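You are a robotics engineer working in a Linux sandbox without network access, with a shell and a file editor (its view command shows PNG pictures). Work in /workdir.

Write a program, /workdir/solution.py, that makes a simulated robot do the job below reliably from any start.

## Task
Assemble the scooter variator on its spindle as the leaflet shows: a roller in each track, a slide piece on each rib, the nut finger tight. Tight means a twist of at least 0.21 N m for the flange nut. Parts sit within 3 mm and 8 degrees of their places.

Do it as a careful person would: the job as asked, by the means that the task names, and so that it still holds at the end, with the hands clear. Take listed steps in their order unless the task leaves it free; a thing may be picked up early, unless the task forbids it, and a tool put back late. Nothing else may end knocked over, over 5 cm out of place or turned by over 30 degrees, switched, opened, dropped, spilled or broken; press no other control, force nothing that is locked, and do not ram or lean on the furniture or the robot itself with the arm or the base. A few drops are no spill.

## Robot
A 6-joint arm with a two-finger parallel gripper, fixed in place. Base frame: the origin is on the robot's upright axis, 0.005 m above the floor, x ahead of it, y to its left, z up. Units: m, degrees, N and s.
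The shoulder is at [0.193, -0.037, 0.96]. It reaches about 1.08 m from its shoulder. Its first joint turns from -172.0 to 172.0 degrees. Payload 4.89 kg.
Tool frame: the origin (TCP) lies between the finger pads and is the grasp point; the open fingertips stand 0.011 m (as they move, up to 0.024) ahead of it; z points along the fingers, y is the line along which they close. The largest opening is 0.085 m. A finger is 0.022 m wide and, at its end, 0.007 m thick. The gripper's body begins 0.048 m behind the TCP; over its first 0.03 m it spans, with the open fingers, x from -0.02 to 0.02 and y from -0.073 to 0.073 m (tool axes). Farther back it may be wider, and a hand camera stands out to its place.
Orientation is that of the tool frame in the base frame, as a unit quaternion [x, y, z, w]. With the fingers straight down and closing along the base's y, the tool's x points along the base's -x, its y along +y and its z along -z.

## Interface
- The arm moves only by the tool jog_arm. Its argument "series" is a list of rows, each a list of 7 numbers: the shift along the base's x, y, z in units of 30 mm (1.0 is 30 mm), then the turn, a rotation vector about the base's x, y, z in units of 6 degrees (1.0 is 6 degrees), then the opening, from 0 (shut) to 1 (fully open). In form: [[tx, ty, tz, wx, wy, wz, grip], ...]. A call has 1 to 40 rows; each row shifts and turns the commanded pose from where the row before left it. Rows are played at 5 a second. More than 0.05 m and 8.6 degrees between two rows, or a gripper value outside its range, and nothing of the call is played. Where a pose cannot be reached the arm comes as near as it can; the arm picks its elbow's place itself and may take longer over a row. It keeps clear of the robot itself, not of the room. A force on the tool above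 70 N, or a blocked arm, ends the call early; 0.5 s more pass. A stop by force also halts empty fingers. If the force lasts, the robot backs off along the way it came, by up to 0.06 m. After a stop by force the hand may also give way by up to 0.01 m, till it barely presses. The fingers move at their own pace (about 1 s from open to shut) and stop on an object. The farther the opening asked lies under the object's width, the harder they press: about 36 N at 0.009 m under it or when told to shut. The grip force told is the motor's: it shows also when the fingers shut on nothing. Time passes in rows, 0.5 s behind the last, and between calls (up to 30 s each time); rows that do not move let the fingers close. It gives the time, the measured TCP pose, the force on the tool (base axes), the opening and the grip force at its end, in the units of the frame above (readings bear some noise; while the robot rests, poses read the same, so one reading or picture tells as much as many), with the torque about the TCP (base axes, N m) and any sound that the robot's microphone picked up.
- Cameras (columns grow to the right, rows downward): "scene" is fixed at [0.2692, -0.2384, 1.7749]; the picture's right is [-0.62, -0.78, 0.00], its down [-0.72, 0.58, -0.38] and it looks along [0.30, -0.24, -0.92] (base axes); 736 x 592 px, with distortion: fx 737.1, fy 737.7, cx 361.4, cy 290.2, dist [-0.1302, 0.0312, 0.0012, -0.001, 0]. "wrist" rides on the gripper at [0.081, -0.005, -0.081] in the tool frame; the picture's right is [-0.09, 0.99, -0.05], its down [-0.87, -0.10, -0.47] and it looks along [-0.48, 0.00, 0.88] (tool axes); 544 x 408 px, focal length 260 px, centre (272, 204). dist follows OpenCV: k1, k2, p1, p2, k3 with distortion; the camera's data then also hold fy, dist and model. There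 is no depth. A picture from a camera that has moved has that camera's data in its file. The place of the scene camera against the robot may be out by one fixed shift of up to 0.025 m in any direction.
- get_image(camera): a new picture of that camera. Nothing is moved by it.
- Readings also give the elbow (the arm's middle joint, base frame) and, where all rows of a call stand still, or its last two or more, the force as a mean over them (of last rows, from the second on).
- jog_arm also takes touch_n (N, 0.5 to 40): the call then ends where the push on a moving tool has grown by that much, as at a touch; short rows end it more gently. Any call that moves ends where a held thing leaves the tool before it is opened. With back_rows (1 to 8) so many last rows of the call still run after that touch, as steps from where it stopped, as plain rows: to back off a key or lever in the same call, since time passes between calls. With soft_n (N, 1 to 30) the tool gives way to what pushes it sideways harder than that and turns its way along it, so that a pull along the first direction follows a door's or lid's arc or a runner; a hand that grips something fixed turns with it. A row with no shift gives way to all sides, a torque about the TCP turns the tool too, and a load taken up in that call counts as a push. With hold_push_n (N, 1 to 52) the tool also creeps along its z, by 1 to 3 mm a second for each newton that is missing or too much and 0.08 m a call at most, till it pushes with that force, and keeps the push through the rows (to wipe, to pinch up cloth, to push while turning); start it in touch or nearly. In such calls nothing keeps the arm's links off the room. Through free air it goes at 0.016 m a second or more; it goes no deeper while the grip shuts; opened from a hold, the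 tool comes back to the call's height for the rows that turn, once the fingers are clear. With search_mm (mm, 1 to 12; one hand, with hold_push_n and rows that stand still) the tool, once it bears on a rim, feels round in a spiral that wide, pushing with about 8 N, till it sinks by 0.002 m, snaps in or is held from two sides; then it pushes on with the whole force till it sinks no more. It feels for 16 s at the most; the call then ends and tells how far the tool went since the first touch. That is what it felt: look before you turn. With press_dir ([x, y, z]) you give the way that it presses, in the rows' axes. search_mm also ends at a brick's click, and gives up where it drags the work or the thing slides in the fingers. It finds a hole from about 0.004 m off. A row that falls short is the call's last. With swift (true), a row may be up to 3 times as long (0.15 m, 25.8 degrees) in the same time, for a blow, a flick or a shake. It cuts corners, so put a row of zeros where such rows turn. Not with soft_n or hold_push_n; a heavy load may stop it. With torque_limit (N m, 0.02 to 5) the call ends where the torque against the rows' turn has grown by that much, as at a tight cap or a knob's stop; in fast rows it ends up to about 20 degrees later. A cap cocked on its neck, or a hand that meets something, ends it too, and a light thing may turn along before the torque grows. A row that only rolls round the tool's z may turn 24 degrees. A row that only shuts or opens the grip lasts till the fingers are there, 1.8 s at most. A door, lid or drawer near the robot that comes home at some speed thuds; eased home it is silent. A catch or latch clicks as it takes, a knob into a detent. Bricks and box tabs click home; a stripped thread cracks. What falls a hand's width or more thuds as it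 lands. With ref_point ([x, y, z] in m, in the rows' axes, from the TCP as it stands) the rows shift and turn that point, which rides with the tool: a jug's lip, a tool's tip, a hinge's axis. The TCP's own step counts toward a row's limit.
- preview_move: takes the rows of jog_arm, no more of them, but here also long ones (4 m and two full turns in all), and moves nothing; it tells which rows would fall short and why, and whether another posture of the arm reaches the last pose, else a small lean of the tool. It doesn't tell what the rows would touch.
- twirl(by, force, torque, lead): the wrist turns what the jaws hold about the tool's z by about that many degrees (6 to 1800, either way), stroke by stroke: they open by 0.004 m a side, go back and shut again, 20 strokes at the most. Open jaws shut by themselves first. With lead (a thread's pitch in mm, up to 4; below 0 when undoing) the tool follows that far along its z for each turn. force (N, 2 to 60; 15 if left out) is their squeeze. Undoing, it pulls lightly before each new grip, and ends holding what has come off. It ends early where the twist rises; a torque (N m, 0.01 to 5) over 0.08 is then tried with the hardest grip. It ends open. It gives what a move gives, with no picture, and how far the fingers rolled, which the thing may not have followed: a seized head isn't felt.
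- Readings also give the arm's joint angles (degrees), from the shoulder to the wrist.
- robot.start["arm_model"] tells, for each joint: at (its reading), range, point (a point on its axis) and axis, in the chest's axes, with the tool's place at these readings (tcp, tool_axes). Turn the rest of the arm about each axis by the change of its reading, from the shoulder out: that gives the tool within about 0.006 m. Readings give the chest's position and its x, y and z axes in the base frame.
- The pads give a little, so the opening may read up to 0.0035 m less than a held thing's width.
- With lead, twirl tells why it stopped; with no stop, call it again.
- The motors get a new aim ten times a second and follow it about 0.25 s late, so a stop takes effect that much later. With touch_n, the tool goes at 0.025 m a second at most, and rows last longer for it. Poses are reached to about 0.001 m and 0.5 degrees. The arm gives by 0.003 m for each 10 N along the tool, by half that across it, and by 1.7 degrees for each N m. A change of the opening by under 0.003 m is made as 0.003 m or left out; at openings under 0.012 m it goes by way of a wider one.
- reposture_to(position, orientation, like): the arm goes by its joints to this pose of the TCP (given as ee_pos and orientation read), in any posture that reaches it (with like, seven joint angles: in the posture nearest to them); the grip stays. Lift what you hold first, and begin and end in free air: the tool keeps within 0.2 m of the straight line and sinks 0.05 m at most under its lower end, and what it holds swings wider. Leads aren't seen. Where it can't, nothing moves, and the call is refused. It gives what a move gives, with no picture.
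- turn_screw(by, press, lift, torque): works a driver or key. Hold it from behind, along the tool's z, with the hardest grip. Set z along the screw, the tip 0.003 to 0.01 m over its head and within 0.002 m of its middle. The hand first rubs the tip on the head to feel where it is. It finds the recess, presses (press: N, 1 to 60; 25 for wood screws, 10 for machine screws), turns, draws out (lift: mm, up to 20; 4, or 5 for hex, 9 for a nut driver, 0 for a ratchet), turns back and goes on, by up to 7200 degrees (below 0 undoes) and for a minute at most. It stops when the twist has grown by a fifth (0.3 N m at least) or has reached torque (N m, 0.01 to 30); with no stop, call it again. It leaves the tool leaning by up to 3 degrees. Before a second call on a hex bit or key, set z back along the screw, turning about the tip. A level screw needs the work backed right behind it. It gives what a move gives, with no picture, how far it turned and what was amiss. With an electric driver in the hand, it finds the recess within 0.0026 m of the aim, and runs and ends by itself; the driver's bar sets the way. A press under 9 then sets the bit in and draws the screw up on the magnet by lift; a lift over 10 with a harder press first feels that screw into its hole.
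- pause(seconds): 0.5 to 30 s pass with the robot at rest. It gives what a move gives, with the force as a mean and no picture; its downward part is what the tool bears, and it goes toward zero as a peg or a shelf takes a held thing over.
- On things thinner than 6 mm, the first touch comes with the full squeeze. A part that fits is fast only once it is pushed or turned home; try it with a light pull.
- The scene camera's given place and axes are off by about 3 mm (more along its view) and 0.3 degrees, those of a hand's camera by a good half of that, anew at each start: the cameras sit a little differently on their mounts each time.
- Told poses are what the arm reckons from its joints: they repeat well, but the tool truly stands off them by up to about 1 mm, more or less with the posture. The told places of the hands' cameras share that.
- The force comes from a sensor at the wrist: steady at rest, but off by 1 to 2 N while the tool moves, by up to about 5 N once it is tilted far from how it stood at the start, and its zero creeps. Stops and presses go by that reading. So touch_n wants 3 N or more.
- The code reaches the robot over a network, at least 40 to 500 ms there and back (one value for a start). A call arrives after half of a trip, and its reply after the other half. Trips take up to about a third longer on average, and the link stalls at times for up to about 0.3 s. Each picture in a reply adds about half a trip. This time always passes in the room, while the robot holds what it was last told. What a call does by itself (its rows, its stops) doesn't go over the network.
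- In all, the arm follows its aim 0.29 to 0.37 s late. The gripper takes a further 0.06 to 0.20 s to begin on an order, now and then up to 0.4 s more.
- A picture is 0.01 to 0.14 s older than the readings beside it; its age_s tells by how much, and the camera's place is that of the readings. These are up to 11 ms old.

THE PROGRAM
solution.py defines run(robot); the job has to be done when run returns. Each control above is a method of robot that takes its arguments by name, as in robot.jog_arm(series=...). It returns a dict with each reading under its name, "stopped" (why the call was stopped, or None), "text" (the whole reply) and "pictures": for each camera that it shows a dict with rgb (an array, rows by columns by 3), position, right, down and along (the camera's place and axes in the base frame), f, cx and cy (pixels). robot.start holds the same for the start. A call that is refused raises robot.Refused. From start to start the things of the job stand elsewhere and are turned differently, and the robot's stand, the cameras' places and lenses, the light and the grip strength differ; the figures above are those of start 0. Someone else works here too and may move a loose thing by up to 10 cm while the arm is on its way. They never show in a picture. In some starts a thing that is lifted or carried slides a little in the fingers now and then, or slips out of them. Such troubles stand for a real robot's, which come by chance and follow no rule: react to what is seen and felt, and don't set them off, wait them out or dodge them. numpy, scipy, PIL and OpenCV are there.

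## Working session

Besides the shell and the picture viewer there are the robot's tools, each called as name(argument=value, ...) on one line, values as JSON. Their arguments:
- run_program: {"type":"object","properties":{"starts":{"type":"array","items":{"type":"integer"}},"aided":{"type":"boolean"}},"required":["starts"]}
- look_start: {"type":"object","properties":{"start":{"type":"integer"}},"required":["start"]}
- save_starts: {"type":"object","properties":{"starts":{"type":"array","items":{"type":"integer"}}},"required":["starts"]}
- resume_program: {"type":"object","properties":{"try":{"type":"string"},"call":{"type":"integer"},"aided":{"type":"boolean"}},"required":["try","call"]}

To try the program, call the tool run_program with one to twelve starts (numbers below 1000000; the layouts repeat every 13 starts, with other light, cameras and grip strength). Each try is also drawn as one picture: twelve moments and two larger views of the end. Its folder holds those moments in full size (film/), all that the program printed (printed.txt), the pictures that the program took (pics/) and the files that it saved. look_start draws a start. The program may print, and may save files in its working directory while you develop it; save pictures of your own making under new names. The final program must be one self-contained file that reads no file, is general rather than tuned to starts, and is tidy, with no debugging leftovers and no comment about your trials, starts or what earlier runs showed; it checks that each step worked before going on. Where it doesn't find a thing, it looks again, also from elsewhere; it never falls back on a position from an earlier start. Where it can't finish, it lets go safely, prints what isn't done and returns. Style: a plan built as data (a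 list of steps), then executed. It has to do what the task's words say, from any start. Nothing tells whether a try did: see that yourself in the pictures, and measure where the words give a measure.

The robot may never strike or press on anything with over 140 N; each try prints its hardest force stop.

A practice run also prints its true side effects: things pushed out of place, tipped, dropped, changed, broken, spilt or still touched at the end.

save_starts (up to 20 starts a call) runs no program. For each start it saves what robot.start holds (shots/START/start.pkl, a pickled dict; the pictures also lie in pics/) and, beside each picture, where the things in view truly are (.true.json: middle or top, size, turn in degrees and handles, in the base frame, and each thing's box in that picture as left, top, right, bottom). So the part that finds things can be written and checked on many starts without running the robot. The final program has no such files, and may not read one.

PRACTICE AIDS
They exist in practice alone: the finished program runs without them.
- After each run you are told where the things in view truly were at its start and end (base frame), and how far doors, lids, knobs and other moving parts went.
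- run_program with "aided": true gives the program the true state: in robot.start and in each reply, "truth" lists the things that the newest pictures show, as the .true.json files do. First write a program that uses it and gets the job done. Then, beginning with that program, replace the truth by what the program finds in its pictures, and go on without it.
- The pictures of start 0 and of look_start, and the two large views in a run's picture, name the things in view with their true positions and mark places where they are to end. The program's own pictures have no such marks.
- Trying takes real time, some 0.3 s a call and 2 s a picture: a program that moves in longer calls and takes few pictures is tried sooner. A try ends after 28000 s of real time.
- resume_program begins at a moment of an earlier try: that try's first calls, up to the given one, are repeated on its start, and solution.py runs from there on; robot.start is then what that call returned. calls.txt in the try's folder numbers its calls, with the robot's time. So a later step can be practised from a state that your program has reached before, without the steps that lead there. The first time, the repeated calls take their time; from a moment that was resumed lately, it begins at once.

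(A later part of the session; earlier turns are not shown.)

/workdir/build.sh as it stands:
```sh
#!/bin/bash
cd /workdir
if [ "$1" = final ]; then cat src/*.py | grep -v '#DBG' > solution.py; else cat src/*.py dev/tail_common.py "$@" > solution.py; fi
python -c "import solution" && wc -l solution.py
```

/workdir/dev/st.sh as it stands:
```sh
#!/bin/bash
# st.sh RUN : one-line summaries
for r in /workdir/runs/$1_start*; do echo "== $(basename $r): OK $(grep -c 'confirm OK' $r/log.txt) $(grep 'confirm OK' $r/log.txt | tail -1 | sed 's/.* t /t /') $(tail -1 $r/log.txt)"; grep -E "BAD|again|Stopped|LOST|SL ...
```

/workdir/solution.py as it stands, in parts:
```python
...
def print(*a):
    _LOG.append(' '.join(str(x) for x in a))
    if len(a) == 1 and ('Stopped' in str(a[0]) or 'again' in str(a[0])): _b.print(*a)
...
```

```bash
cd /workdir && wc -l src/*.py && cat src/g_hand.py
```

```text
   154 src/a_geom.py
   249 src/b_shapes.py
   294 src/c_vision.py
   168 src/d_arm.py
   322 src/e_bench.py
   149 src/f_grips.py
   313 src/g_hand.py
   559 src/h_job.py
  2208 total


# ------------------------------------------------------------------ looking, picking and carrying

HOVER = 45.0                  # how far the hand rises from a grip before it moves sideways
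BERTH = 115.0                 # how far from the spindle the hand can turn freely


class Handler:
    """Moves the hand about the bench: looks at parts, picks them up and sets them down."""

    def __init__(self, arm, bench):
        self.arm, self.bench, self.links = arm, bench, arm.links
        self.held = None              # the part in the fingers, in the tool frame
        self.blocked = []             # tool poses at or under which the hand met something

    def shape(self, *openings):
        """Points on the hand and its load, in the tool frame."""
        return np.vstack([BODY_POINTS, *map(finger_points, openings), *([self.held.hull()] if self.held else [])])

    def room(self, tool, points, obstacles, enough=10.0):
        """How far those points of the hand, and the wrist, would be from the obstacles."""
        wrist = clearance(self.links.wrist_points(tool), obstacles, enough + WRIST_RADIUS) - WRIST_RADIUS
        return clearance(tool.to_world(points), obstacles, wrist)

    def travel(self, goal, opening=None):
        """Goes to the goal from above, by the lowest way that clears everything."""
        arm, frame, obstacles = self.arm, self.bench.frame, self.bench.obstacles()
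        start, points = arm.aim, self.shape(arm.opening, arm.opening if opening is None else opening)

        def raised(pose, height):
            lowest = pose.to_world(points)[:, 2].min() - frame.p[2]
            return self.links.nearest(pose.shifted(UP * max(0, height - lowest)))

        def approach():
            """A load is turned beside the variator, and taken round it if it is not to go over it."""
            near = next((p for p in np.linspace(start.p, goal.p, 30) if apart(p, frame.p) < BERTH), goal.p)
            first = bearing(near - frame.p)
            sweep, radius = wrap(bearing(goal.p - frame.p) - first), apart(goal.p, frame.p)
            arc = np.linspace([first, max(apart(near, frame.p), BERTH)], [first + sweep, radius],
                              2 + int(abs(sweep) / 25))
            return [Pose([*frame.p[:2], start.p[2]] + heading(angle) * out, goal.axes)
                    for angle, out in (arc[:-1] if radius > BASE_HALF else arc[:1])]

        def ways():
            heights = (45, 65, 78, 90, 115, 140)
            away = start.shifted(heading(bearing(start.p - frame.p)) * max(0, BERTH - apart(start.p, frame.p)))
            for height in heights if self.held else ():
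                near = approach()
                yield ([raised(pose, 45) for pose in (start, away, near[0])]
                       + [raised(pose, height) for pose in (*near, goal)])
            for height in heights:
                yield [raised(start, height), raised(goal, height)]
            front = frame.to_world([60, -110, 0])
            for height in (55, 115, 160):
                yield [raised(pose, height) for pose in (start, Pose(front, start.axes), Pose(front, goal.axes), goal)]

        rated = []
        for way in ways():
            poses = [pose for a, b in zip(way, way[1:]) for pose in arm.way(a, b, 10)[1:]]
            rated.append((sum((10 - self.room(pose, points, obstacles)) ** 3 for pose in poses), way))
            if rated[-1][0] < 40:
                break
        way = min(rated, key=lambda pair: pair[0])[1]
        if min(r for r, _ in rated) > 200: print("tight way", [round(r) for r, _ in rated])  #DBG
        if arm.move(*way, goal, opening=opening, pace=25 if self.held else 40):
            if self.held:
                self.check_load()
            print("travel stopped", arm.reading["text"][-300:])  #DBG
            self.blocked.append(goal)
            arm.back_off()
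            raise Retry("the arm was stopped on its way")

    def viewpoint(self, part, yaw, slant):
        """A free pose from which the camera sees the part toward yaw, slant off the vertical, or None."""
        centre, points, obstacles = part.centre(), self.shape(FULL_OPENING), self.bench.obstacles()
        axes = self.links.nearest(Pose(centre + UP * 60, downward(yaw))).axes
        top = part.hull()[:, 2].max() - centre[2]
        rings = [centre + UP * z + COMPASS * part.kind.radius for z in (top, 0)]
        heights = max(top + 118, 3.6 * part.kind.radius) + np.arange(0, 100, 15)
        for height, back in itertools.product(heights, (0, 25, 50)):
            eye = centre + UP * height + axes[:, 0] * (height * np.tan(np.radians(slant)) + back)
            tool = self.links.nearest(Pose(eye - axes @ self.arm.mount.p, axes))
            eye = tool.to_world(self.arm.mount.p)
            if (self.room(tool, points, obstacles) >= 9.9 and not self.was_blocked(tool)
                    and any(hidden(ring, eye, self.bench.solids(part)).mean() < 0.45 for ring in rings)):
                return tool
        return None

    def look_at(self, part, yaw, slants=(0, 36)):
        views = []
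        for slant in slants:
            tool = self.viewpoint(part, yaw, slant)
            if tool is not None:
                self.travel(tool, FULL_OPENING)
                views.append(self.arm.look())
        return views

    def look_closely(self, part, yaw, slants=(0, 36)):
        """Views of a part that lie far enough apart to tell its height."""
        views = self.look_at(part, yaw, slants)
        outward = bearing(part.centre() - self.links.shoulder)
        for other in outward + np.array([0, 50, -50, 90, -90, 130, -130]):
            if any(apart(a.camera.p, b.camera.p) > 55 for a, b in itertools.combinations(views, 2)):
                break
            views += self.look_at(part, other, (36,))
        if not views:
            self.bench.doubt(part)
            raise Retry(f"the {part.kind.name} cannot be seen from anywhere")
        return views

    def inspect(self, part):
        """Measures a loose part anew from close by, and returns it."""
        grip = self.choose_grip(part)
        yaw = lean_and_yaw(grip.tool.axes)[1] if grip else bearing(part.centre() - self.links.shoulder)
        views, screens = self.look_closely(part, yaw), self.bench.solids(part)
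        found = best_fit([part], views, 5, screens, **LOOSE)
        if found.quality < 0.75:
            found = max(found, self.bench.recognise(part.kind, part.centre(), views, 12, part),
                        key=lambda guess: guess.quality)
        print("inspect", part.kind.name, [v.index for v in views], "q %.2f" % found.quality, "moved", found.centre() - part.centre(), "foot %.1f" % (found.foot() - self.bench.frame.p[2]), "lean %.1f" % angle_between(found.upmost(), UP), "tilt %.0f" % found.pose.tilt)  #DBG
        _mark("inspect", found, views)  #DBG
        if part.kind is SLIDER and found.quality > GLIMPSED:
            found = self.find_slot(found, part.pose, views, screens)
        gone = views[-1].shows(found.centre())[0] and rate(found, views[-1:], screens) < 0.15
        if found.quality < GLIMPSED or gone or taken(found.centre(), self.bench.mounted(part.kind)):
            self.bench.doubt(part)
            raise Retry(f"the {part.kind.name} is not where it was seen")
        if part.kind is WASHER and lies_right(found):
            found.pose = self.bench.bedded(found).pose
        elif part.kind.large or not self.bench.uneven(found.centre()):
            level = fit(found.levelled(), views, screens, shift=(1, 1, 1), spans=(1.5, 1, 1))
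            if level.quality > found.quality - 0.07:
                found = level
            else: print("  not level", "%.2f" % level.quality)  #DBG
        part.pose, part.quality = found.pose, found.quality
        return part

    def find_slot(self, slider, before, views, screens):
        """Turns a slide piece's pose to where its slot is seen, looking from more sides if need be.

        Lying on its side it shows no slot; then it counts as turned the way it was before.
        """
        flat = [axis * sign for axis in slider.pose.axes.T[[0, 2]] for sign in (1, -1) if abs(axis[2]) < 0.7]
        sides = sorted((bearing(-face) for face in flat),
                       key=lambda yaw: -abs(wrap(yaw - lean_and_yaw(self.arm.aim.axes)[1])))
        while True:
            turned = [slider.at(slider.pose @ Pose([0, 0, 0], turn(axis * 180))) for axis in (0 * EX, EX, EY, UP)]
            evidence = np.array([0.005 * np.sum(guess.pose.axes * before.axes) for guess in turned])
            if len(flat) < 4:
                evidence += [slot_evidence(guess, views, screens) for guess in turned]
            print("  slot", evidence, [v.index for v in views])  #DBG
            second, best = np.sort(evidence)[-2:]
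            if best - second > 0.09 or len(sides) in (0, 4):
                return fit(turned[evidence.argmax()], views, screens, **LOOSE)
            views += self.look_at(slider, sides.pop(0), (42,))
            slider = fit(slider, views, screens, **LOOSE)

    def choose_grip(self, part, seats=None, expected=()):
        """The best grip that the arm reaches with the hand clear; final only if a seat can be reached with it."""
        obstacles, out = [*self.bench.obstacles(part), *expected], self.bench.way_out(part)
        near = [solid for solid in obstacles if solid.distance(part.centre()) < 130]
        second_best = None
        for option in sorted(grip_options(part),
                             key=lambda g: g.cost + 0.03 * abs(self.links.roll(Pose(part.pose.p, g.axes)))):
            if second_best and not option.final:
                break
            if not self.links.reaches(Pose(part.centre() - option.axes[:, 2] * 22 + UP * HOVER, option.axes)):
                continue
            grip = next(filter(None, (placed_grip(part, option, gap, near, out) for gap in (4.0, 2.5, 1.3))), None)
            if grip and self.allows(grip.tool, obstacles):
                if not grip.final or seats is None or self.aims(part.at(grip.tool.inverse() @ part.pose), seats):
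                    return grip
                second_best = second_best or replace(grip, final=False)
        return second_best

    def allows(self, tool, obstacles):
        """Whether the arm can come down to the pose, with the wrist not leaning out beside the work."""
        frame, above = self.bench.frame, tool.shifted(UP * HOVER)
        known = frame.to_local(np.vstack([*self.bench.footprints, tool.p]))[:, 0]
        wrist = frame.to_local(self.links.wrist_joints(tool)[0])[0]
        return (known.min() - 20 < wrist < known.max() + 20 and self.links.reaches(tool) and self.links.reaches(above)
                and self.room(tool, BODY_POINTS, obstacles) > 6 and not self.was_blocked(above))

    def was_blocked(self, tool):
        return any(np.linalg.norm(tool.p - other.p) < 3 and np.linalg.norm(rotvec_of(tool.axes @ other.axes.T)) < 20
                   for other in self.blocked)

    def aims(self, held, seats):
        """The seats that the arm can bring a held part to, the nearest and most comfortable first."""
        tools = [(seat @ squared(held).pose.inverse(), seat) for seat in seats]
        tools.sort(key=lambda pair: apart(pair[1].p, self.arm.aim.p) + 0.2 * abs(self.links.roll(pair[0])))
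        return [seat for tool, seat in tools
                if tool.axes[2, 2] < -0.9 and self.links.reaches(tool.shifted(UP * HOVER))]

    def reach_for(self, part, grip):
        """Lowers the open fingers to the grip's height; returns the way left."""
        arm, tool, opening = self.arm, grip.tool.shifted(grip.out), grip.opening
        lowest = tool.to_world(finger_points(opening))[:, 2].min()
        self.travel(tool.shifted(UP * HOVER), opening)
        arm.grip(opening)
        arm.settle(tool.shifted(UP * (part.solids()[-1].rims()[:, 2].max() - lowest + 4)), 0.5)
        if part.kind is WASHER and grip.final:
            left = arm.lower(tool.p[2] - 5, force=3, pace=1) - 5
            part.pose = part.pose.shifted(UP * np.clip(left, -1, 1))
        else:
            left = arm.lower(tool.p[2])
            if arm.reading["stopped"]:
                arm.rise(0.3)
        return left

    def draw_out(self, part, out):
        """Feels its way under the disc as far as the fingers go, shuts them and comes back with the part."""
        arm, outside = self.arm, self.arm.aim
        arm.move(outside.shifted(-out - 7 * unit(out)), pace=1, touch_n=3)
        inside = arm.aim.shifted(0.5 * unit(out))
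        print("  went in", outside.p - inside.p, out, arm.reading["stopped"])  #DBG
        arm.move(inside.shifted(-UP), pace=1, touch_n=3)
        arm.grip(0)
        arm.move(inside, outside, pace=1, touch_n=15)
        part.pose = part.pose.shifted(arm.aim.p - inside.p + UP)

    def pick(self, part, grip):
        """Takes the part with that grip, and sees how it sits in the fingers."""
        arm = self.arm
        print("pick", part.kind.name, "final", grip.final, "lean", lean_and_yaw(grip.tool.axes)[0].round(), "roll %.0f" % self.links.roll(grip.tool), "open %.1f" % grip.opening, "tips %.1f" % (grip.tool.to_world(finger_points(grip.opening))[:, 2].min() - self.bench.frame.p[2]), "OUT" * int(grip.out.any()))  #DBG
        width = np.ptp(part.solids()[-1].rims() @ grip.tool.axes[:, 1])
        left = self.reach_for(part, grip)
        if left > 2.2:
            self.blocked.append(grip.tool.shifted(UP * HOVER))
            arm.rise(HOVER)
            raise Retry("the fingers met something on the way down")
        if grip.out.any():
            self.draw_out(part, grip.out)
        else:
            # A hard squeeze would flip the thin washer out from under the pads.
            arm.grip(max(width - 4.5, 0) if part.kind is WASHER else 0)
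        if not arm.holds or abs(arm.opening - width) > (4 if grip.final else 8):
            print("  width %.1f for %.1f, left %.1f" % (arm.opening, width, left))  #DBG
            self.release(grip.opening)
            self.bench.doubt(part)
            raise Retry("the fingers did not close on the part as planned")
        self.bench.loose.remove(part)
        view = arm.look()
        guess = part.at(part.pose.shifted(-view.tool.axes[:, 1] * view.tool.to_local(part.centre())[1]))
        frame = downward(lean_and_yaw(view.tool.axes)[1])
        seen = fit(guess, [view], self.bench.solids(), (2, 0.3, 0.05), (0.01, 0.01, 3), frame=frame)
        self.held = part.at(view.tool.inverse() @ seen.pose)
        if grip.final:
            self.held = squared(self.held)
        print("  left %.1f width %.1f" % (left, arm.opening), "view", view.index, "q %.2f" % seen.quality, "before", view.tool.to_local(part.centre()), "after", self.held.centre(), "dyaw %.1f" % wrap(seen.pose.yaw - part.pose.yaw))  #DBG
        _mark("pick", seen, [view])  #DBG
        arm.rise(HOVER)
        self.check_load()

    def check_load(self):
        if not self.arm.holds:
            print("LOST", self.arm.reading["stopped"], self.arm.reading["clock"], self.bench.frame.to_local(self.arm.pose.p))  #DBG
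            self.release(self.arm.opening + 3.5, 10)      # the fingers may have shut on the spindle instead
            raise Retry("the part slipped out of the fingers")

    def check_hold(self):
        """Looks whether the held part has slid in the fingers, and notes where it is; returns the view."""
        self.check_load()
        view = self.arm.look()
        before = self.held.at(view.tool @ self.held.pose)
        now = max((fit(before.at(before.pose.shifted(-UP * sunk)), [view], frame=view.tool.axes,
                       shift=(0.7, 0.2, 2), twist=(0.01, 3, 2)) for sunk in (0, 2.5, 5)),
                  key=lambda part: part.quality)
        moved = np.median(np.linalg.norm(view.project(now.hull()) - view.project(before.hull()), axis=1))
        slid = moved > 1.5 and now.quality > max(rate(before, [view]) + 0.08, GLIMPSED)
        print("  in hand", view.index, view.tool.to_local(now.centre()) - self.held.centre(), rotvec_of(now.pose.axes @ before.pose.axes.T) @ view.tool.axes, "q %.2f %.2f" % (rate(before, [view]), now.quality), "px %.1f open %.1f" % (moved, self.arm.opening), "SLID" if slid else "")  #DBG
        _mark("hold", now, [view])  #DBG
        if slid:
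            self.held = now.at(view.tool.inverse() @ now.pose)
        return view

    def release(self, opening=None, rise=HOVER):
        self.arm.grip(opening or self.arm.opening + 7)
        self.held = None
        self.arm.rise(rise)

    def parking(self, level):
        """Places for the held part, lying like that, with the tool's pose for each; the best first."""
        bench, fingers = self.bench, finger_points(self.arm.opening + 8)
        for spot, spin in itertools.product(bench.free_spots(level)[:200], sorted(range(-180, 180, 30), key=abs)):
            part = level.turned(turn(UP * spin)).resting(spot)
            tool = part.pose @ self.held.pose.inverse()
            tool = tool.shifted(UP * max(-0.7, spot[2] + 0.6 - tool.to_world(fingers)[:, 2].min()))
            if (self.links.slack(Pose(spot + UP * 90, downward(0))) > 35 and abs(self.links.roll(tool)) < 150
                    and self.allows(tool, bench.obstacles())
                    and clearance(tool.to_world(fingers), bench.solids() + bench.walls) > 5):
                yield part.levelled().resting(spot), tool

    def set_down(self, up=None):
        """Puts the held part down where it is easy to take, with up (in the tool frame) upward."""
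        arm = self.arm
        now = self.held.at(arm.pose @ self.held.pose)
        level = now.levelled() if up is None else now.turned(swing(arm.pose.axes @ up, UP))
        for part, tool in self.parking(level):
            grip = self.choose_grip(part)
            if grip and (grip.final or grip.up[2] < 0.5):
                self.travel(tool.shifted(UP * HOVER))
                self.check_load()
                arm.move(tool.shifted(UP * 10), pace=12)
                arm.lower(tool.p[2], pace=2)
                left = arm.pose.p[2] - tool.p[2]  #DBG
                print("  set down", self.bench.frame.to_local(part.centre()), "left %.1f" % left, "lean", lean_and_yaw(tool.axes)[0].round(), "drop %.1f" % (self.held.at(arm.pose @ self.held.pose).foot() - part.foot()))  #DBG
                self.release()
                part.quality = 1.0
                self.bench.loose.append(part)
                return part
        raise Failed("there is no free spot for the " + level.kind.name)
```

```bash
cd /workdir && sed -n 56,80p runs/040_start128/log.txt | cut -c1-260; ls runs/040_start128 runs/040_start128/film; N=8 W=140 dev/st.sh 040
```

```text
     pulley [-0.09 -0.9 ] -1.8 q 0.78
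  confirm OK roller [47, 48] q 0.82 [-0.66 -0.1  -0.31] lean 1.0 r 23.4 z 56.3 t 396.0
inspect roller [49, 50] q 0.78 moved [-0.1  -0.05 -0.21] foot 5.7 lean 3.5 tilt 93
pick roller final True lean [0. 0. 0.] roll 70 open 20.4 tips 16.5 
  left -0.2 width 12.4 view 51 q 0.27 before [10.03 -0.35 27.04] after [ 9.44 -0.   27.04] dyaw -0.2
  in hand 52 [-0.32 -0.01  1.11] [-0.   -0.03 -0.19] q 0.68 0.83 px 0.6 open 12.4 
     pulley [-0.25 -0.93] -1.8 q 0.58
  bears, left 0.41 [0.33 0.41 0.23] stopped in row 5: the force on
     pulley [-0.24 -0.87] -0.4 q 0.63
  confirm OK roller [53, 54] q 0.74 [-1.4   0.51  0.85] lean 1.4 r 20.2 z 57.4 t 441.2
inspect roller [55, 56] q 0.89 moved [0.13 0.19 0.24] foot 0.2 lean 1.3 tilt 89
pick roller final True lean [-0.  0.  0.] roll 31 open 20.4 tips 11.0 
  left 0.3 width 12.4 view 57 q 0.63 before [-9.55  0.3  27.46] after [-9.77 -0.   27.46] dyaw -0.5
   STOP stopped in row 29: the held thing left the tool; the commanded pose is now the measured one 467.5
LOST stopped in row 29: the held thing left the tool; the commanded pose is now the measured one 467.5 [-74.44  -0.43 104.56]
   NOTE heard thud, thud 469.0
roller 6 into a track: the part slipped out of the fingers; trying again
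     pulley [-0.3  -0.88] -0.7 q 0.65
stock [] 6 of 7
     pulley [-0.38 -0.99] -0.6 q 0.61
  search seat again roller [64, 65] q 0.07 [-19.47  -1.65  57.61] tilt 124
  under disc [np.float64(-0.24), np.float64(-0.24), np.float64(-0.23), np.float64(-0.22)]
roller 6 into a track: no roller is in sight; trying again
     pulley [-0.39 -0.79] -0.6 q 0.56
stock [] 6 of 7
runs/040_start128:
calls.txt
film
film.png
log.txt
pics
printed.txt
solution.py
views.pkl

runs/040_start128/film:
00_0s.png
01_51s.png
02_107s.png
03_138s.png
04_208s.png
05_288s.png
06_404s.png
07_587s.png
08_825s.png
09_966s.png
10_1137s.png
11_1311s.png
== 040_start113: OK 14 t 1043.7 real 982 s, cpu 85 s
  in hand 19 [-0.21  0.04  5.28] [0.   0.03 0.05] q 0.10 0.79 px 5.1 open 26.4 SLID
   STOP stopped in row 3: it sank and bears again, or is held from two sides; the commanded pose is now the measured o 158.4
  search [-0.73 -0.3   0.87] stopped in row 3: it sank and bears again, or is held from two sides; the commanded pose is now the measured on
LOST stopped in row 20: the held thing left the tool; the commanded pose is now the measured one 366.3 [-117.08    8.56   80.77]
roller 5 into a track: the part slipped out of the fingers; trying again
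tight way [68665, 62765, 62765, 62765, 62765, 62765, 27223, 2871, 2871]
  set down [-150.     30.      6.74] left 0.7 lean [ -0. -10.   0.] drop -0.1
  set down [  45.   -135.      8.23] left 0.4 lean [-35.  -5.   0.] drop 1.3
== 040_start124: OK 14 t 1052.0 real 956 s, cpu 78 s
LOST stopped in row 5: the held thing left the tool; the commanded pose is now the measured one 511.1 [-169.2    -1.07   73.7 ]
ramp plate over the ribs: the part slipped out of the fingers; trying again
== 040_start125: OK 14 t 1331.0 real 1152 s, cpu 92 s
  set down [-105.    15.     7.9] left 1.1 lean [0. 0. 0.] drop 0.4
   STOP stopped in row 3: it sank and bears again, or is held from two sides; the commanded pose is now the measured o 193.3
  search [-0.87 -0.46 -0.4 ] stopped in row 3: it sank and bears again, or is held from two sides; the commanded pose is now the measured on
  set down [195.   120.     7.35] left 1.2 lean [ 9. -5.  0.] drop 0.5
  set down [120.   120.     6.46] left 0.6 lean [8. 6. 0.] drop 0.0
  set down [195.  120.    7.9] left 0.8 lean [10.  2.  0.] drop 0.1
LOST stopped in row 8: the held thing left the tool; the commanded pose is now the measured one 799.8 [105.11  46.8   99.29]
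slide piece 3 onto a rib: the part slipped out of the fingers; trying again
== 040_start126: OK 14 t 1075.3 real 963 s, cpu 81 s
tight way [11943, 11943, 11943, 11943, 11943, 11943, 32260, 3322, 3322]
  set down [-150.     30.      6.73] left 0.6 lean [ 5. -9.  0.] drop -0.0
  set down [  45.   -135.      4.93] left 0.2 lean [0. 0. 0.] drop -0.5
  set down [  45.   -135.      8.21] left -0.2 lean [ 42. -22.   0.] drop 4.4
  set down [  45.   -135.      5.87] left -0.1 lean [40. 26.  0.] drop 2.4
  not level 0.82
  set down [  45.   -135.      8.21] left 0.2 lean [41. 24.  0.] drop 0.8
== 040_start127: OK 14 t 906.3 real 889 s, cpu 75 s
  set down [  15.   -105.      7.28] left 9.3 lean [0. 0. 0.] drop 8.6
  set down [-105.    -15.      7.82] left 0.6 lean [0. 0. 0.] drop -0.1
== 040_start128: OK 7 t 441.2 real 1169 s, cpu 305 s
  set down [285.   105.     7.48] left 1.1 lean [ 9. -5.  0.] drop 0.4
LOST stopped in row 29: the held thing left the tool; the commanded pose is now the measured one 467.5 [-74.44  -0.43 104.56]
   NOTE heard thud, thud 469.0
roller 6 into a track: the part slipped out of the fingers; trying again
  search seat again roller [64, 65] q 0.07 [-19.47  -1.65  57.61] tilt 124
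roller 6 into a track: no roller is in sight; trying again
  search seat again roller [81, 82] q 0.07 [-19.06  -1.5   57.29] tilt 124
roller 6 into a track: no roller is in sight; trying again
== 040_start129: OK 14 t 1084.1 real 973 s, cpu 86 s
  set down [ -30.   -120.      7.65] left 1.0 lean [0. 0. 0.] drop 0.3
  in hand 22 [-0.24 -0.01  4.2 ] [-0.   -0.1  -0.15] q 0.17 0.77 px 4.3 open 26.4 SLID
roller 3 into a track: the roller is not where it was seen; trying again
LOST stopped in row 7: the held thing left the tool; the commanded pose is now the measured one 370.3 [ 259.53 -128.54   80.98]
roller 3 into a track: the part slipped out of the fingers; trying again
  in hand 67 [ 0.17 -0.01  2.54] [-0.    0.1   0.36] q 0.13 0.83 px 3.2 open 12.8 SLID
== 040_start130: OK 14 t 912.8 real 859 s, cpu 76 s
  in hand 39 [-0.45 -0.    1.81] [-0.   -0.43 -0.6 ] q 0.16 0.74 px 1.6 open 12.5 SLID
  not level 0.74
  not level 0.66
  set down [  45.  -105.     7.5] left 0.2 lean [ 47. -11.   0.] drop 4.1
  in hand 78 [-0.22  0.01  1.54] [-0.01  1.79  0.13] q 0.23 0.63 px 1.6 open 9.5 SLID
== 040_start131: OK 14 t 872.9 real 905 s, cpu 77 s
   STOP stopped in row 3: it sank and bears again, or is held from two sides; the commanded pose is now the measured o 145.7
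  search [ 0.44 -0.82  0.69] stopped in row 3: it sank and bears again, or is held from two sides; the commanded pose is now the measured on
roller 1 into a track: the roller is not where it was seen; trying again
   STOP stopped in row 3: it sank and bears again, or is held from two sides; the commanded pose is now the measured o 501.7
  search [-0.51 -0.65  0.16] stopped in row 3: it sank and bears again, or is held from two sides; the commanded pose is now the measured on
   STOP stopped in row 3: it sank and bears again, or is held from two sides; the commanded pose is now the measured o 678.4
  search [-0.59  0.76  0.91] stopped in row 3: it sank and bears again, or is held from two sides; the commanded pose is now the measured on
== 040_start132: OK 14 t 1020.8 real 949 s, cpu 83 s
  set down [ -75.   -105.      8.25] left 0.6 lean [0. 0. 0.] drop -0.1
LOST stopped in row 17: the held thing left the tool; the commanded pose is now the measured one 303.1 [-66.07  93.84  80.05]
roller 3 into a track: the part slipped out of the fingers; trying again
LOST stopped in row 6: the held thing left the tool; the commanded pose is now the measured one 347.6 [181.04   4.55  90.35]
roller 3 into a track: the part slipped out of the fingers; trying again
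  not level 0.70
  set down [ 75.   105.     7.67] left 0.3 lean [ 47. -12.   0.] drop 4.8
== 040_start133: OK 14 t 973.5 real 892 s, cpu 76 s
roller 3 into a track: the fingers did not close on the part as planned; trying again
== 040_start134: OK 14 t 974.2 real 887 s, cpu 79 s
  set down [ 45.   120.     8.37] left 0.2 lean [8. 6. 0.] drop 0.6
  not level 0.70
  set down [210.   120.     7.78] left 0.2 lean [-46. -12.   0.] drop 5.0
```

```bash
cd /workdir && cat src/h_job.py
```

```text
# ------------------------------------------------------------------ the job

BENCH_HEIGHT = 745.0          # usual height of a workbench; only where the search begins
SURVEY = ((260, -150), (260, 0), (75, 0), (75, -150), (-110, -150), (-110, 0))
SURVEY_SHIFTS = ((0, 0), (0, -90), (70, -30))     # one after the other, when it looks again
ATTEMPTS = 12
NUT_PITCH = 1.25
NUT_TORQUE, PROOF_TORQUE = 0.32, 0.25     # N m; the task asks for 0.21
ACROSS_TRACK = (0, 1.2, -1.2, 0, 2.4, -2.4, 0.6, -0.6, 1.8, -1.8)       # places to try a roller at
# Places to try a slide piece at, outward and sideways from its seat on the rib and in the notch.
ASTRIDE = ((-1.3, 0), (-1.6, 0.35), (-1.6, -0.35), (-2.8, 0), (-2, 0.7), (-2, -0.7), (-4, 0), (-2, 1.1), (-2, -1.1))
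INTO_NOTCH = ((0, 0), (-0.8, 0), (0.6, 0), (-0.3, 0.6), (-0.3, -0.6), (-1.6, 0), (0.3, 1.1), (0.3, -1.1), (1.4, 0))


class Job:
    def __init__(self, robot, parts_list):
        self.robot, self.parts_list = robot, parts_list
        self.arm = Arm(robot)
        self.bench = self.hand = self.spindle = None

    # -- finding the work

    def find_work(self):
        """Finds the spindle, calibrates the hand camera on it and takes stock of the parts."""
        arm = self.arm
        arm.mount = arm.told_mount.shifted(0)
        base, views = self.find_spindle()
        over = base.pose.to_world(UP * 145)
        facing = arm.links.facing(Pose(over, arm.aim.axes))
        all_round = self.overview([arm.links.nearest(Pose(over, downward(facing + roll)))
                                   for roll in (-135, -45, 45, 135)])
        base = calibrate(arm.mount, base, views, all_round)
        views += all_round
        if min(rate(base, [view]) for view in all_round) < 0.8 * max(base.quality, SURE):
            raise Retry("the spindle does not look the same from all sides")
        error = self.touch_spindle(base, facing)
        arm.mount.p = arm.mount.p - UP * error
        base.pose = base.pose.shifted(UP * error)
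        self.spindle = fit(base, all_round, twist=(0.3, 0.3, 1), spans=(1.5, 1, 1)).pose
        print("base", base.pose.p, "scale %.4f q %.2f dz %.2f" % (base.scale, base.quality, error), "spindle top", self.spindle.to_world(UP * 96) - base.pose.to_world(UP * 96), "tilt %.2f" % self.spindle.tilt)  #DBG
        self.bench = Bench(base, views)
        self.hand = Handler(arm, self.bench)
        self.bench.take_stock(views, self.missing())
        _after_survey(self)  #DBG

    def find_spindle(self):
        """The spindle base and an overview of the bench. The arm may hide it, so it swings aside between looks."""
        arm, home, shoulder = self.arm, self.arm.home, self.arm.links.shoulder
        drawn_in = (home.p - shoulder) * [0.9, 0.9, 1] + UP * 50
        aside = [Pose(shoulder + turn(UP * by) @ drawn_in, turn(-UP * by) @ home.axes) for by in (9, -9, 18, -18)]
        shifts = itertools.cycle(SURVEY_SHIFTS)
        for pose in [home] + aside:
            arm.move(arm.links.nearest(Pose([*arm.aim.p[:2], pose.p[2]], arm.aim.axes)), pose, opening=FULL_OPENING)
            scene = View(self.robot.get_image(camera="scene")["pictures"]["scene"])
            seen, _ = sight_base([scene, arm.look()], np.r_[shoulder[:2], BENCH_HEIGHT])
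            print("rough q %.2f" % seen.quality); VIEWS.clear()  #DBG
            if seen.quality < FOUND:
                continue
            rough = face_leaflet(seen, scene)
            u, v, height = rough.to_local(pose.p)
            arm.move(arm.links.nearest(Pose(rough.to_world([max(u, 75), v, max(height, 260)]), pose.axes)))
            views = self.overview(self.survey_poses(rough, next(shifts))[:4])
            base = locate_base(views, rough)
            print("located q %.2f" % base.quality, base.pose.to_local(rough.p))  #DBG
            if base.quality > FOUND:
                return base, views + self.overview(self.survey_poses(base.pose)[4:])
        raise Failed("the spindle was not found")

    def touch_spindle(self, base, yaw):
        """How much higher the spindle's end is to the touch than it looks."""
        arm = self.arm
        top = Pose(base.pose.to_world(UP * (SPINDLE_TOP * base.scale + tip_reach(0))), downward(yaw))
        arm.move(top.shifted(UP * 25), opening=0)
        arm.move(top.shifted(UP * 13), rest=1)
        error = arm.lower(top.p[2] - 15, force=3, pace=1) - 15
        touched = arm.reading["stopped"]
        arm.rise(30)
        if not touched:
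            raise Retry("the spindle is not where it was seen")
        return error

    def survey_poses(self, frame, shift=(0, 0)):
        return [self.arm.links.nearest(Pose(frame.to_world([u, v, 215]), downward(frame.yaw + 90)))
                for u, v in np.add(SURVEY, shift)]

    def overview(self, poses):
        views = []
        for pose in poses:
            self.arm.move(pose, opening=FULL_OPENING)
            views.append(self.arm.look())
        return views

    def missing(self):
        return {kind: count - len(self.bench.mounted(kind)) for kind, count in self.parts_list.items()}

    def lacks(self, kind):
        """Whether a part of this kind is neither fitted nor surely seen."""
        return sum(part.kind is kind and part.quality > FOUND for part in self.bench.loose) < self.missing()[kind]

    def look_again(self, shift):
        poses = self.survey_poses(self.bench.frame, shift)
        self.hand.travel(poses[0])
        views = self.overview(poses)
        self.follow_stack(views, span=60)
        self.bench.take_stock(views, self.missing())

    # -- fetching

    def fetch(self, kind, seats):
        """Gets a part of this kind into the hand, held so that it can go into one of the seats."""
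        hand, part = self.hand, self.choose(kind, seats)
        for burden in self.lying_on(part):
            self.move_aside(burden, hand.choose_grip(hand.inspect(burden)))
        for _ in range(6):
            grip = hand.choose_grip(hand.inspect(part), seats)
            if grip and grip.final:
                return hand.pick(part, grip)
            part = self.move_aside(part, grip)
        raise Retry(f"the {kind.name} did not come to lie the right way up")

    def clear_base(self):
        """Moves aside the parts that would be hard to take once the variator stands beside them."""
        bench, hand = self.bench, self.hand
        variator = VARIATOR.placed(bench.frame, bench.scale)
        for part in [part for part in bench.loose if variator.distance(part.centre()) < 45]:
            grip = hand.choose_grip(part, expected=[variator])
            if not (grip and grip.final):
                self.move_aside(part, hand.choose_grip(hand.inspect(part)))

    def choose(self, kind, seats):
        """The loose part of this kind to take next: one that has strayed onto the work, or the easiest."""
        parts = sorted((part for part in self.bench.loose if part.kind is kind), key=lambda part: -part.quality)
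        if not parts:
            raise Retry(f"no {kind.name} is in sight")
        strays = [part for part in parts if part.quality > FOUND and self.bench.uneven(part.centre())]
        awkward = []
        for part in [] if strays or len(parts) == 1 else parts:
            grip = self.hand.choose_grip(part, seats)
            if grip and grip.final:
                return part
            awkward += [part] if grip else []
        return (strays + awkward + parts)[0]

    def lying_on(self, part):
        return [other for other in self.bench.loose if part.kind.large and not other.kind.large
                and apart(other.centre(), part.centre()) < part.kind.radius * part.scale + 5]

    def move_aside(self, part, grip):
        if grip is None:
            raise Retry(f"the {part.kind.name} lies where the fingers cannot take it")
        self.hand.pick(part, grip)
        return self.hand.set_down(grip.up @ grip.tool.axes)

    # -- seats

    def on_spindle(self, height, yaws=range(0, 360, 15)):
        return [Pose(self.spindle.to_world(UP * height * self.bench.scale), turn(UP * yaw)) for yaw in yaws]

    def height_of(self, kind):
        """How high the top of a fitted part is on the spindle, at nominal size."""
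        part, = self.bench.mounted(kind)
        return self.spindle.to_local(part.pose.p)[2] / part.scale + kind.high

    def bush_seats(self):
        return either_way(self.on_spindle(DISC_TOP), BUSH, self.bench.scale)

    def pulley_seats(self):
        return self.on_spindle(self.height_of(BUSH) - BUSH.high, self.rib_bearing() + np.array([0, 120, 240]))

    def rib_bearing(self):
        """One rib points to the front, as in the leaflet's view from above."""
        return self.bench.frame.yaw - 90

    def roller_seats(self):
        pulley, = self.bench.mounted(PULLEY)
        seats = [pulley.pose @ Pose((heading(yaw) * ROLLER_AT + UP * (TRACK_FLOOR + ROLLER_RADIUS)) * pulley.scale,
                                    turn(UP * yaw) @ LYING) for yaw in range(30, 360, 60)]
        return self.vacant(seats, ROLLER)

    def plate_seats(self):
        pulley, = self.bench.mounted(PULLEY)
        return self.on_spindle(self.height_of(BUSH), pulley.pose.yaw + np.array([0, 120, 240]))

    def slider_seats(self):
        pulley, = self.bench.mounted(PULLEY)
        seats = [pulley.pose @ Pose((heading(yaw) * SLIDER_AT + UP * (RIB_TOP - SLOT_TOP)) * pulley.scale,
                                    turn(UP * yaw)) for yaw in (0, 120, 240)]
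        return self.vacant(seats, SLIDER)

    def washer_seats(self):
        return either_way(self.on_spindle(self.height_of(PLATE) - WASHER.low), WASHER, self.bench.scale)

    def nut_seats(self):
        return self.on_spindle(self.height_of(WASHER))

    def vacant(self, seats, kind):
        return [seat for seat in seats if all(apart(seat.p, part.pose.p) > 12 for part in self.bench.mounted(kind))]

    # -- fitting

    def follow_stack(self, views, screens=(), span=12):
        """Measures anew where the pulley and the plate are: they have play, and may have turned by span."""
        bench = self.bench
        for part in bench.mounted(PLATE) + bench.mounted(PULLEY):
            turns = range(-span, span + 1, 2)
            if part.kind is PULLEY and bench.mounted(PLATE):
                lag = wrap(bench.mounted(PLATE)[0].pose.yaw - part.pose.yaw, 120)
                turns = [lag] if bench.mounted(SLIDER) else lag + np.arange(-8, 9, 2)
            above = [bench.base] + bench.fitted[bench.fitted.index(part) + 1:]
            seen = best_fit([part.turned(turn(UP * by)) for by in turns], views, 1.2,
                            [*screens, *(solid for other in above for solid in other.solids())],
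                            shift=(1, 1, 0.01), twist=(0.01, 0.01, 3 if span else 0.01))
            print("    ", part.kind.name[-6:], self.spindle.to_local(seen.pose.p)[:2], "%.1f" % wrap(seen.pose.yaw - self.rib_bearing(), 120), "q %.2f" % seen.quality)  #DBG
            if seen.quality > GLIMPSED:
                for rider in bench.mounted(ROLLER if part.kind is PULLEY else SLIDER):
                    rider.pose = seen.pose @ part.pose.inverse() @ rider.pose
                part.pose = seen.pose

    def true_up(self, kind, yaw, slack, play):
        """Turns the pulley or the plate by its hub to within slack of yaw, and centres it within play."""
        arm, (part,) = self.arm, self.bench.mounted(kind)
        width, facing = 2 * part.solids()[-1].radius, arm.links.facing(Pose(part.pose.p, downward(0)))
        for _ in range(2):
            offset = self.spindle.to_local(part.pose.p) * [1, 1, 0] @ self.spindle.axes.T
            twist = wrap(part.pose.yaw - yaw, 120)
            if abs(twist) < slack and np.linalg.norm(offset) < play:
                return
            print("true up", kind.name, offset, "%.1f" % twist)  #DBG
            axes = downward(facing + wrap(bearing(offset) + 90 - facing, 180))
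            hub = part.solids()[-1]
            hold = hub.pose.to_world(UP * (hub.height - 4 + tip_reach(width))) - offset
            self.hand.travel(Pose(hold + UP * HOVER, axes), width + 9)
            arm.settle(Pose(hold + UP * 7, axes), (0.6, 0.2))
            if arm.lower(hold[2]) < 1.5:
                arm.grip(0)
                turned = Pose(arm.aim.p, turn(-UP * twist) @ axes)
                arm.move(arm.aim.shifted(UP), turned.shifted(UP), turned, pace=1)
            self.hand.release(width + 9)
            self.follow_stack(self.hand.look_closely(part, lean_and_yaw(axes)[1], (30, 0)))
            play += 0.5

    def hover(self, seats, height, outward=0):
        """Brings the held part that far over and outside a seat, and sees how both stand; returns the seat."""
        hand = self.hand
        seat = next(iter(hand.aims(hand.held, seats())), None)
        if seat is None:
            raise Retry("no seat can be reached with this grip")
        hand.travel(self.tool_at(seat).shifted(UP * height + heading(seat.yaw) * outward))
        view = hand.check_hold()
        self.follow_stack([view], hand.held.at(view.tool @ hand.held.pose).solids(),
                          span=12 if hand.held.kind is SLIDER else 0)
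        seat = nearest_seat(seats(), seat)
        if angle_between(self.tool_at(seat).axes[:, 2], -UP) > 16:
            raise Retry("the part has turned in the fingers")
        return seat

    def tool_at(self, seat):
        """The tool's pose when the held part is in the seat."""
        return seat @ squared(self.hand.held).pose.inverse()

    def over_spindle(self, seats):
        """Holds the part just over the spindle's end; returns its seat."""
        top = self.spindle.to_world(UP * SPINDLE_TOP * self.bench.scale)
        way = top[2] - self.hand.held.at(seats()[0]).foot()
        seat = self.hover(seats, way + 12)
        self.arm.settle(self.tool_at(seat).shifted([*(top - seat.p)[:2], way + 3]), 0.3)
        print("  over", self.arm.pose.p - self.tool_at(seat).p, "roll %.0f" % self.arm.links.roll(self.arm.pose), "lean", lean_and_yaw(self.tool_at(seat).axes)[0])  #DBG
        return seat

    def bear_down(self, seat, force=4.0):
        """Lowers the held part until it bears; returns how far it still is from the seat."""
        left = self.arm.lower(self.tool_at(seat).p[2] - 4, force) - 4
        self.hand.check_load()
        print("  bears, left %.2f" % left, (self.arm.pose.p - self.tool_at(seat).p) @ seat.axes, (self.arm.reading["stopped"] or "")[:30])  #DBG
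        return left

    def slide_on(self, seats):
        """Threads the held part onto the spindle, feeling round wherever it catches on a rim."""
        arm, seat = self.arm, self.over_spindle(seats)
        enough = 10 if self.hand.held.kind in (BUSH, PULLEY) else 3.5
        for _ in range(6):
            if self.bear_down(seat) > enough:
                arm.move(rest=3, hold_push_n=8, search_mm=3)
                print("  search", self.arm.pose.p - self.tool_at(seat).p, self.arm.reading["stopped"])  #DBG
            left = arm.pose.p[2] - self.tool_at(seat).p[2]
            if left <= enough:
                return self.let_go(seat)
            arm.rise(4)
            self.hand.check_hold()
            arm.settle(self.tool_at(seat).shifted(UP * (left + 3)), 0.3)
        arm.rise(self.way_clear() + 25)
        raise Retry("the part did not go down the spindle")

    def lay_in_track(self, seats):
        """Leads the roller over the rim into a track's upper end, from where it rolls home.

        Farther in, the hub and the ribs leave the fingers no room.
        """
        arm, hand, (pulley,) = self.arm, self.hand, self.bench.mounted(PULLEY)

        def upper_end(seat):
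            """Where the roller is when the fingertips rest on the pulley's rim."""
            rim = pulley.pose.p + (heading(seat.yaw) * RAMP_AT + UP * RIM_TOP) * pulley.scale
            return Pose(rim - UP * (hand.held.pose.p[2] - tip_reach(arm.opening)), seat.axes)

        place = self.hover(lambda: [upper_end(seat) for seat in seats()], 14, outward=31)
        below_rim = pulley.pose.p[2] + RIM_TOP * pulley.scale - hand.held.at(place).foot()
        over = self.tool_at(place).shifted(UP * (below_rim + 3))
        arm.move(over.shifted(heading(place.yaw) * 22), over, pace=12)
        enough = 1.7
        for aside in ACROSS_TRACK:
            arm.settle(self.tool_at(place).shifted(place.axes[:, 2] * aside + UP * 7), (0.6, 0.25))
            left = self.bear_down(place, 3)
            arm.rise(0.7)
            if left < enough:
                self.let_go(place, 3.4)
                return nearest_seat(seats(), place)
            enough = np.clip(left - 1.6, enough, 3.5)       # well under the top of a wall
        arm.rise(self.way_clear())
        raise Retry("the roller did not go into its track")

    def set_on_rib(self, seats):
        """Sets the slide piece astride its rib, and leads it from there into the plate's notch."""
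        scale = self.bench.scale
        entry = (SLIDER_HALF[2] + SLOT_TOP) * scale
        seat = self.hover(seats, entry + 12)
        plate, = self.bench.mounted(PLATE)
        outward = heading(seat.yaw + wrap(plate.pose.yaw - seat.yaw, 120))
        notch = seat.to_local(plate.pose.p + outward * SLIDER_AT * scale)
        print("  notch off", notch[:2])  #DBG
        left = self.try_places(seat, ASTRIDE, entry + 1.5, entry - 2)
        self.try_places(seat, notch[:2] + INTO_NOTCH, left, 3)
        return self.let_go(seat)

    def try_places(self, seat, places, left, depth):
        """Lowers the held part at one place after another, until less than depth is left to go."""
        height = left + 1
        for x, y in places:
            if left < depth:
                break
            self.arm.rise(1)
            self.arm.settle(self.tool_at(seat).shifted(seat.axes @ [x, y, height]), (0.3, 0.15))
            left = self.bear_down(seat, 3)
            if left > depth:
                self.hand.check_hold()
                left = self.arm.pose.p[2] - self.tool_at(seat).p[2]
        if left > depth:
            self.arm.rise(self.way_clear())
            raise Retry("the part did not go into its seat")
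        return left

    def screw_on(self, seats):
        """Sets the nut on the thread's end and runs it down."""
        seat = self.over_spindle(seats)
        self.bear_down(seat)
        for _ in range(8):
            stopped = self.arm.twirl(NUT_TORQUE, NUT_PITCH)
            print("  twirl", self.arm.pose.p - self.tool_at(seat).p, stopped, self.arm.reading["fingers rolled"], "roll %.0f" % self.arm.links.roll(self.arm.pose))  #DBG
            if stopped and self.resists(PROOF_TORQUE):
                return self.let_go(seat)
        self.let_go(seat)
        raise Failed("the nut did not get tight")

    def resists(self, torque):
        """Whether the nut between the open fingers withstands that twist."""
        arm, opening = self.arm, self.arm.opening
        arm.grip(0)
        start, before = arm.aim, arm.reading["wrist_torque"][2]  #DBG
        stopped = arm.move(Pose(arm.aim.p, turn(-UP * 9) @ arm.aim.axes), pace=0.25, torque_limit=torque)
        print("  proof", stopped, before, arm.reading["wrist_torque"], "turned %.1f" % rotvec_of(arm.pose.axes @ start.axes.T)[2], "open %.1f" % arm.opening)  #DBG
        arm.grip(opening)
        return bool(stopped)

    def way_clear(self):
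        """How far the hand has to rise for the fingertips to clear the spindle."""
        return max(25, self.spindle.to_world(UP * (SPINDLE_TOP * self.bench.scale + 42))[2] - self.arm.aim.p[2])

    def let_go(self, seat, gap=7):
        self.hand.release(self.arm.opening + gap, self.way_clear())
        return seat

    def look_into(self, part, yaw, lifts=(0,)):
        """Looks toward yaw for a part that should be there, or that much higher; returns it and the views."""
        bench, kind = self.bench, part.kind
        guesses = [part.turned(turn(UP * by)) for by in (range(0, kind.rests[0][1], 6) if kind.centred else ())]
        if kind is ROLLER:
            askew = [part.pose.axes[:, 0] * by for by in (-50, -35, 35, 50)] + [UP * 90]
            guesses += [part.at(part.pose.shifted(UP * 2)).turned(turn(by)) for by in askew]
        views = self.hand.look_closely(part.at(part.pose.shifted(UP * np.mean(lifts))), yaw, (30, 0))
        seen = max((best_fit([guess.at(guess.pose.shifted(UP * lift)) for guess in [part] + guesses],
                             views, 3, bench.stack(), keep=5, **LOOSE) for lift in lifts),
                   key=lambda guess: guess.quality)
        if kind is WASHER and not darkens_hub(seen, views):
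            seen.quality = 0.0
        self.follow_stack(views, seen.solids())
        return seen, views

    def confirm(self, kind, seat):
        """Looks whether such a part sits in the seat, from up to three sides, and if so counts it as fitted."""
        bench, links, part = self.bench, self.arm.links, Part(kind, seat, self.bench.scale)
        facing, outward = links.facing(self.arm.aim), bearing(seat.p - self.spindle.p)
        sides = sorted(facing + np.array([0, 60, -60, 120, -120]),
                       key=lambda yaw: abs(yaw - facing - links.roll(self.arm.aim)))
        if kind is ROLLER:
            sides = [yaw for yaw in sides if abs(wrap(yaw - outward)) < 135]
        for yaw in sides[:3]:
            seen, views = self.look_into(part, yaw)
            off = seen.centre() - part.centre()
            lean = abs(wrap(angle_between(seen.pose.axes[:, 2], seat.axes[:, 2]), 180))
            seated = seen.quality > FOUND and np.hypot(*off[:2]) < 4 and abs(off[2]) < 2.2 and lean < 10
            print("  confirm", "OK" if seated else "BAD", kind.name[-6:], [v.index for v in views], "q %.2f" % seen.quality, off, "lean %.1f" % lean, "r %.1f z %.1f" % (apart(self.spindle.p, seen.pose.p) / bench.scale, self.spindle.to_local(seen.pose.p)[2] / bench.scale), "t", self.arm.reading["clock"])  #DBG
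            _mark("confirm", seen, views)  #DBG
            if seated:
                bench.fitted.append(fit(seen.levelled(), views, bench.stack(), spans=(1.5, 1, 1)))
                bench.loose = [other for other in bench.loose if self.missing()[other.kind]
                               and not (other.kind is kind and taken(other.centre(), [seen]))]
                return True
        return False

    def search_seats(self, kind, seats):
        """Looks for a missing part in its seats and up the spindle, and counts what is there as loose."""
        bench, top = self.bench, self.spindle.p[2] + SPINDLE_TOP * self.bench.scale
        for seat in seats[:1] if kind.centred else seats:
            lifts = np.arange(0, top - seat.p[2] if kind.centred else 1, 3)
            seen, _ = self.look_into(Part(kind, seat, bench.scale), self.arm.links.facing(self.arm.aim), lifts)
            views = _  #DBG
            print("  search seat again", kind.name[-6:], [v.index for v in views], "q %.2f" % seen.quality, self.spindle.to_local(seen.pose.p), "tilt %.0f" % seen.pose.tilt)  #DBG
            _mark("seat", seen, views)  #DBG
            if seen.quality > FOUND:
                bench.loose = [part for part in bench.loose if not taken(part.centre(), [seen])] + [seen]

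    def search_under_disc(self, kind):
        """Looks for a missing part from all round the base, where it cannot be seen from above."""
        bench = self.bench
        views = [view for spot in bench.round_disc(40) for view in self.hand.look_at(
            Part(ROLLER, Pose(spot + UP * ROLLER_HALF), bench.scale), bearing(bench.frame.p - spot), (42,))]
        if views:
            bench.gather_under_disc(kind, views)

    def found_in_seat(self, kind, seats):
        """Whether a part that is missing, or was taken for loose, turns out to sit in one of the seats."""
        bench = self.bench
        if self.lacks(kind):
            self.search_seats(kind, seats)
        pairs = [(part, nearest_seat(seats, part.pose)) for part in bench.loose if part.kind is kind]
        return any(np.linalg.norm(part.at(seat).centre() - part.centre()) < 6 and self.confirm(kind, seat)
                   for part, seat in pairs)

    def fit_part(self, kind, seats_of, method):
        """Fetches a part, brings it into one of its seats by that method, and checks it there."""
        seats = partial(seats_of, self)
        if self.found_in_seat(kind, seats()):
            return
        if self.lacks(kind) and not kind.large:
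            self.search_under_disc(kind)
        if kind in (ROLLER, PLATE):
            self.true_up(PULLEY, self.rib_bearing(), 3.5, 0.6 if kind is PLATE else 3)
        if kind is SLIDER and not self.bench.mounted(SLIDER):
            self.true_up(PLATE, self.bench.mounted(PULLEY)[0].pose.yaw, 1.4, 1.5)
        self.fetch(kind, seats())
        if not self.confirm(kind, method(self, seats)):
            raise Retry("the part does not sit in its seat")

    def recount(self, kind, seats_of, method):
        """Looks whether all parts of a kind are still in their seats, and makes good what is missing."""
        bench = self.bench
        while self.missing()[kind]:
            self.fit_part(kind, seats_of, method)
        views = self.hand.look_closely(bench.mounted(PULLEY)[0], self.arm.links.facing(self.arm.aim), (25, 0))
        for part in bench.mounted(kind):
            if best_fit([part], views, 1.5, bench.solids(part)).quality < FOUND:
                print("  recount again", kind.name, "q %.2f" % best_fit([part], views, 1.5, bench.solids(part)).quality)  #DBG
                bench.fitted.remove(part)
                self.confirm(kind, nearest_seat(seats_of(self), part.pose))
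        if self.missing()[kind]:
            raise Retry(f"a {kind.name} has left its seat")

    def withdraw(self):
        """Takes the empty hand away from the work."""
        aside = Pose(self.bench.frame.to_world([75, -150, 215]), downward(lean_and_yaw(self.arm.aim.axes)[1]))
        self.hand.travel(self.arm.links.nearest(aside), FULL_OPENING)

    # -- running the plan

    def do(self, step):
        """Does a step. After a mishap it frees the hand or looks over the bench, and tries again."""
        for attempt in range(ATTEMPTS):
            try:
                if self.hand and self.hand.held:
                    self.hand.set_down()
                if self.hand and attempt:
                    self.look_again(SURVEY_SHIFTS[(attempt - 1) % len(SURVEY_SHIFTS)])
                return step.action(self, *step.arguments)
            except Retry as reason:
                print(f"{step.name}: {reason}; trying again")
        raise Failed(f"{ATTEMPTS} attempts came to nothing")


def darkens_hub(washer, views):
    """Whether that ring is the black washer: the gold hub under it has the same outline."""
    top = washer.centre() + UP * WASHER.high
    ring, plate = ([np.median(view.colours(top + points), 0) + 5 for view in views]
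                   for points in (COMPASS * 9.5, COMPASS * 24 - UP * 12))
    return np.mean(np.log(np.divide(ring, plate)) @ [1.3, 0, -1]) < -0.22


def nearest_seat(seats, pose):
    return min(seats, key=lambda seat: np.linalg.norm(seat.p - pose.p) + np.linalg.norm(seat.axes - pose.axes))


def either_way(seats, kind, scale):
    """The seats, and the same with the part turned end for end."""
    return seats + [seat @ Pose(UP * (kind.low + kind.high) * scale, INVERTED) for seat in seats]


@dataclass
class Step:
    name: str
    action: callable
    arguments: tuple = ()


def fitting(name, kind, seats, method, count=1):
    """The steps that fit so many parts of a kind; several are counted over at the end."""
    steps = [Step(name.format(number + 1), Job.fit_part, (kind, seats, method)) for number in range(count)]
    return steps + [Step(f"count the {kind.name}s", Job.recount, (kind, seats, method))] * (count > 1)


PLAN = [
    Step("find the spindle and the parts", Job.find_work),
    Step("clear the spindle base", Job.clear_base),
    *fitting("drive bush onto the spindle", BUSH, Job.bush_seats, Job.slide_on),
    *fitting("sliding pulley over the bush", PULLEY, Job.pulley_seats, Job.slide_on),
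    *fitting("roller {} into a track", ROLLER, Job.roller_seats, Job.lay_in_track, 6),
    *fitting("ramp plate over the ribs", PLATE, Job.plate_seats, Job.slide_on),
    *fitting("slide piece {} onto a rib", SLIDER, Job.slider_seats, Job.set_on_rib, 3),
    *fitting("thrust washer onto the spindle", WASHER, Job.washer_seats, Job.slide_on),
    *fitting("flange nut on and finger tight", NUT, Job.nut_seats, Job.screw_on),
    Step("take the hand clear", Job.withdraw),
]


def run(robot):
    job = Job(robot, Counter(step.arguments[0] for step in PLAN if step.action is Job.fit_part))
    _JOB.append(job)  #DBG
    for number, step in enumerate(PLAN):
        try:
            job.do(step)
        except Exception as reason:       # whatever stops the job, the hand lets go and moves clear
            print(_tb.format_exc())  #DBG
            print(f"Stopped: {reason}")
            print("Not done: " + "; ".join(left.name for left in PLAN[number:]))
            if job.hand:
                with suppress(Failed, robot.Refused):
                    job.do(PLAN[-1])
            return
    print("The variator is assembled and its nut is tight.")
```

```bash
cd /workdir && cp -r src /tmp/src_ctx10 && ./build.sh final && wc -l solution.py && python3 -c "import ast,sys; ast.parse(open('solution.py').read()); print('ok')" && grep -n -E "DBG|open\(|pickle|truth|np\.load|imread|imwrite" solution.py; sed -n 1,60p solution.py
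```

```text
2165 solution.py
2165 solution.py
ok
"""Assembles the scooter variator on its spindle, in the leaflet's order.

Lengths are millimetres and angles degrees, in the robot's base frame. Each part has an
edge model at nominal size; poses, the common scale, all heights and the hand camera's
mounting error are measured anew by fitting those models to pictures.
"""
import itertools
from collections import Counter
from contextlib import suppress
from dataclasses import dataclass, replace
from functools import partial

import cv2
import numpy as np
from scipy.optimize import linprog
from scipy.spatial import ConvexHull
from scipy.spatial.transform import Rotation

EX, EY, UP = np.eye(3)


class Retry(Exception):
    """This attempt at a step came to nothing; another one may do."""


class Failed(Exception):
    """A step cannot be finished."""


# ------------------------------------------------------------------ geometry

def unit(v):
    return v / np.maximum(np.linalg.norm(v, axis=-1, keepdims=True), 1e-9)


def wrap(angle, period=360.0):
    return (angle + period / 2) % period - period / 2


def heading(angle):
    return np.array([np.cos(np.radians(angle)), np.sin(np.radians(angle)), 0.0])


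COMPASS = np.array([heading(a) for a in np.arange(7.5, 360, 15)])


def bearing(v):
    return float(np.degrees(np.arctan2(v[1], v[0])))


def apart(a, b):
    """Horizontal distance."""
    return float(np.hypot(a[0] - b[0], a[1] - b[1]))


def angle_between(a, b):
    return float(np.degrees(np.arctan2(np.linalg.norm(np.cross(a, b)), a @ b)))


def turn(rotvec):
```

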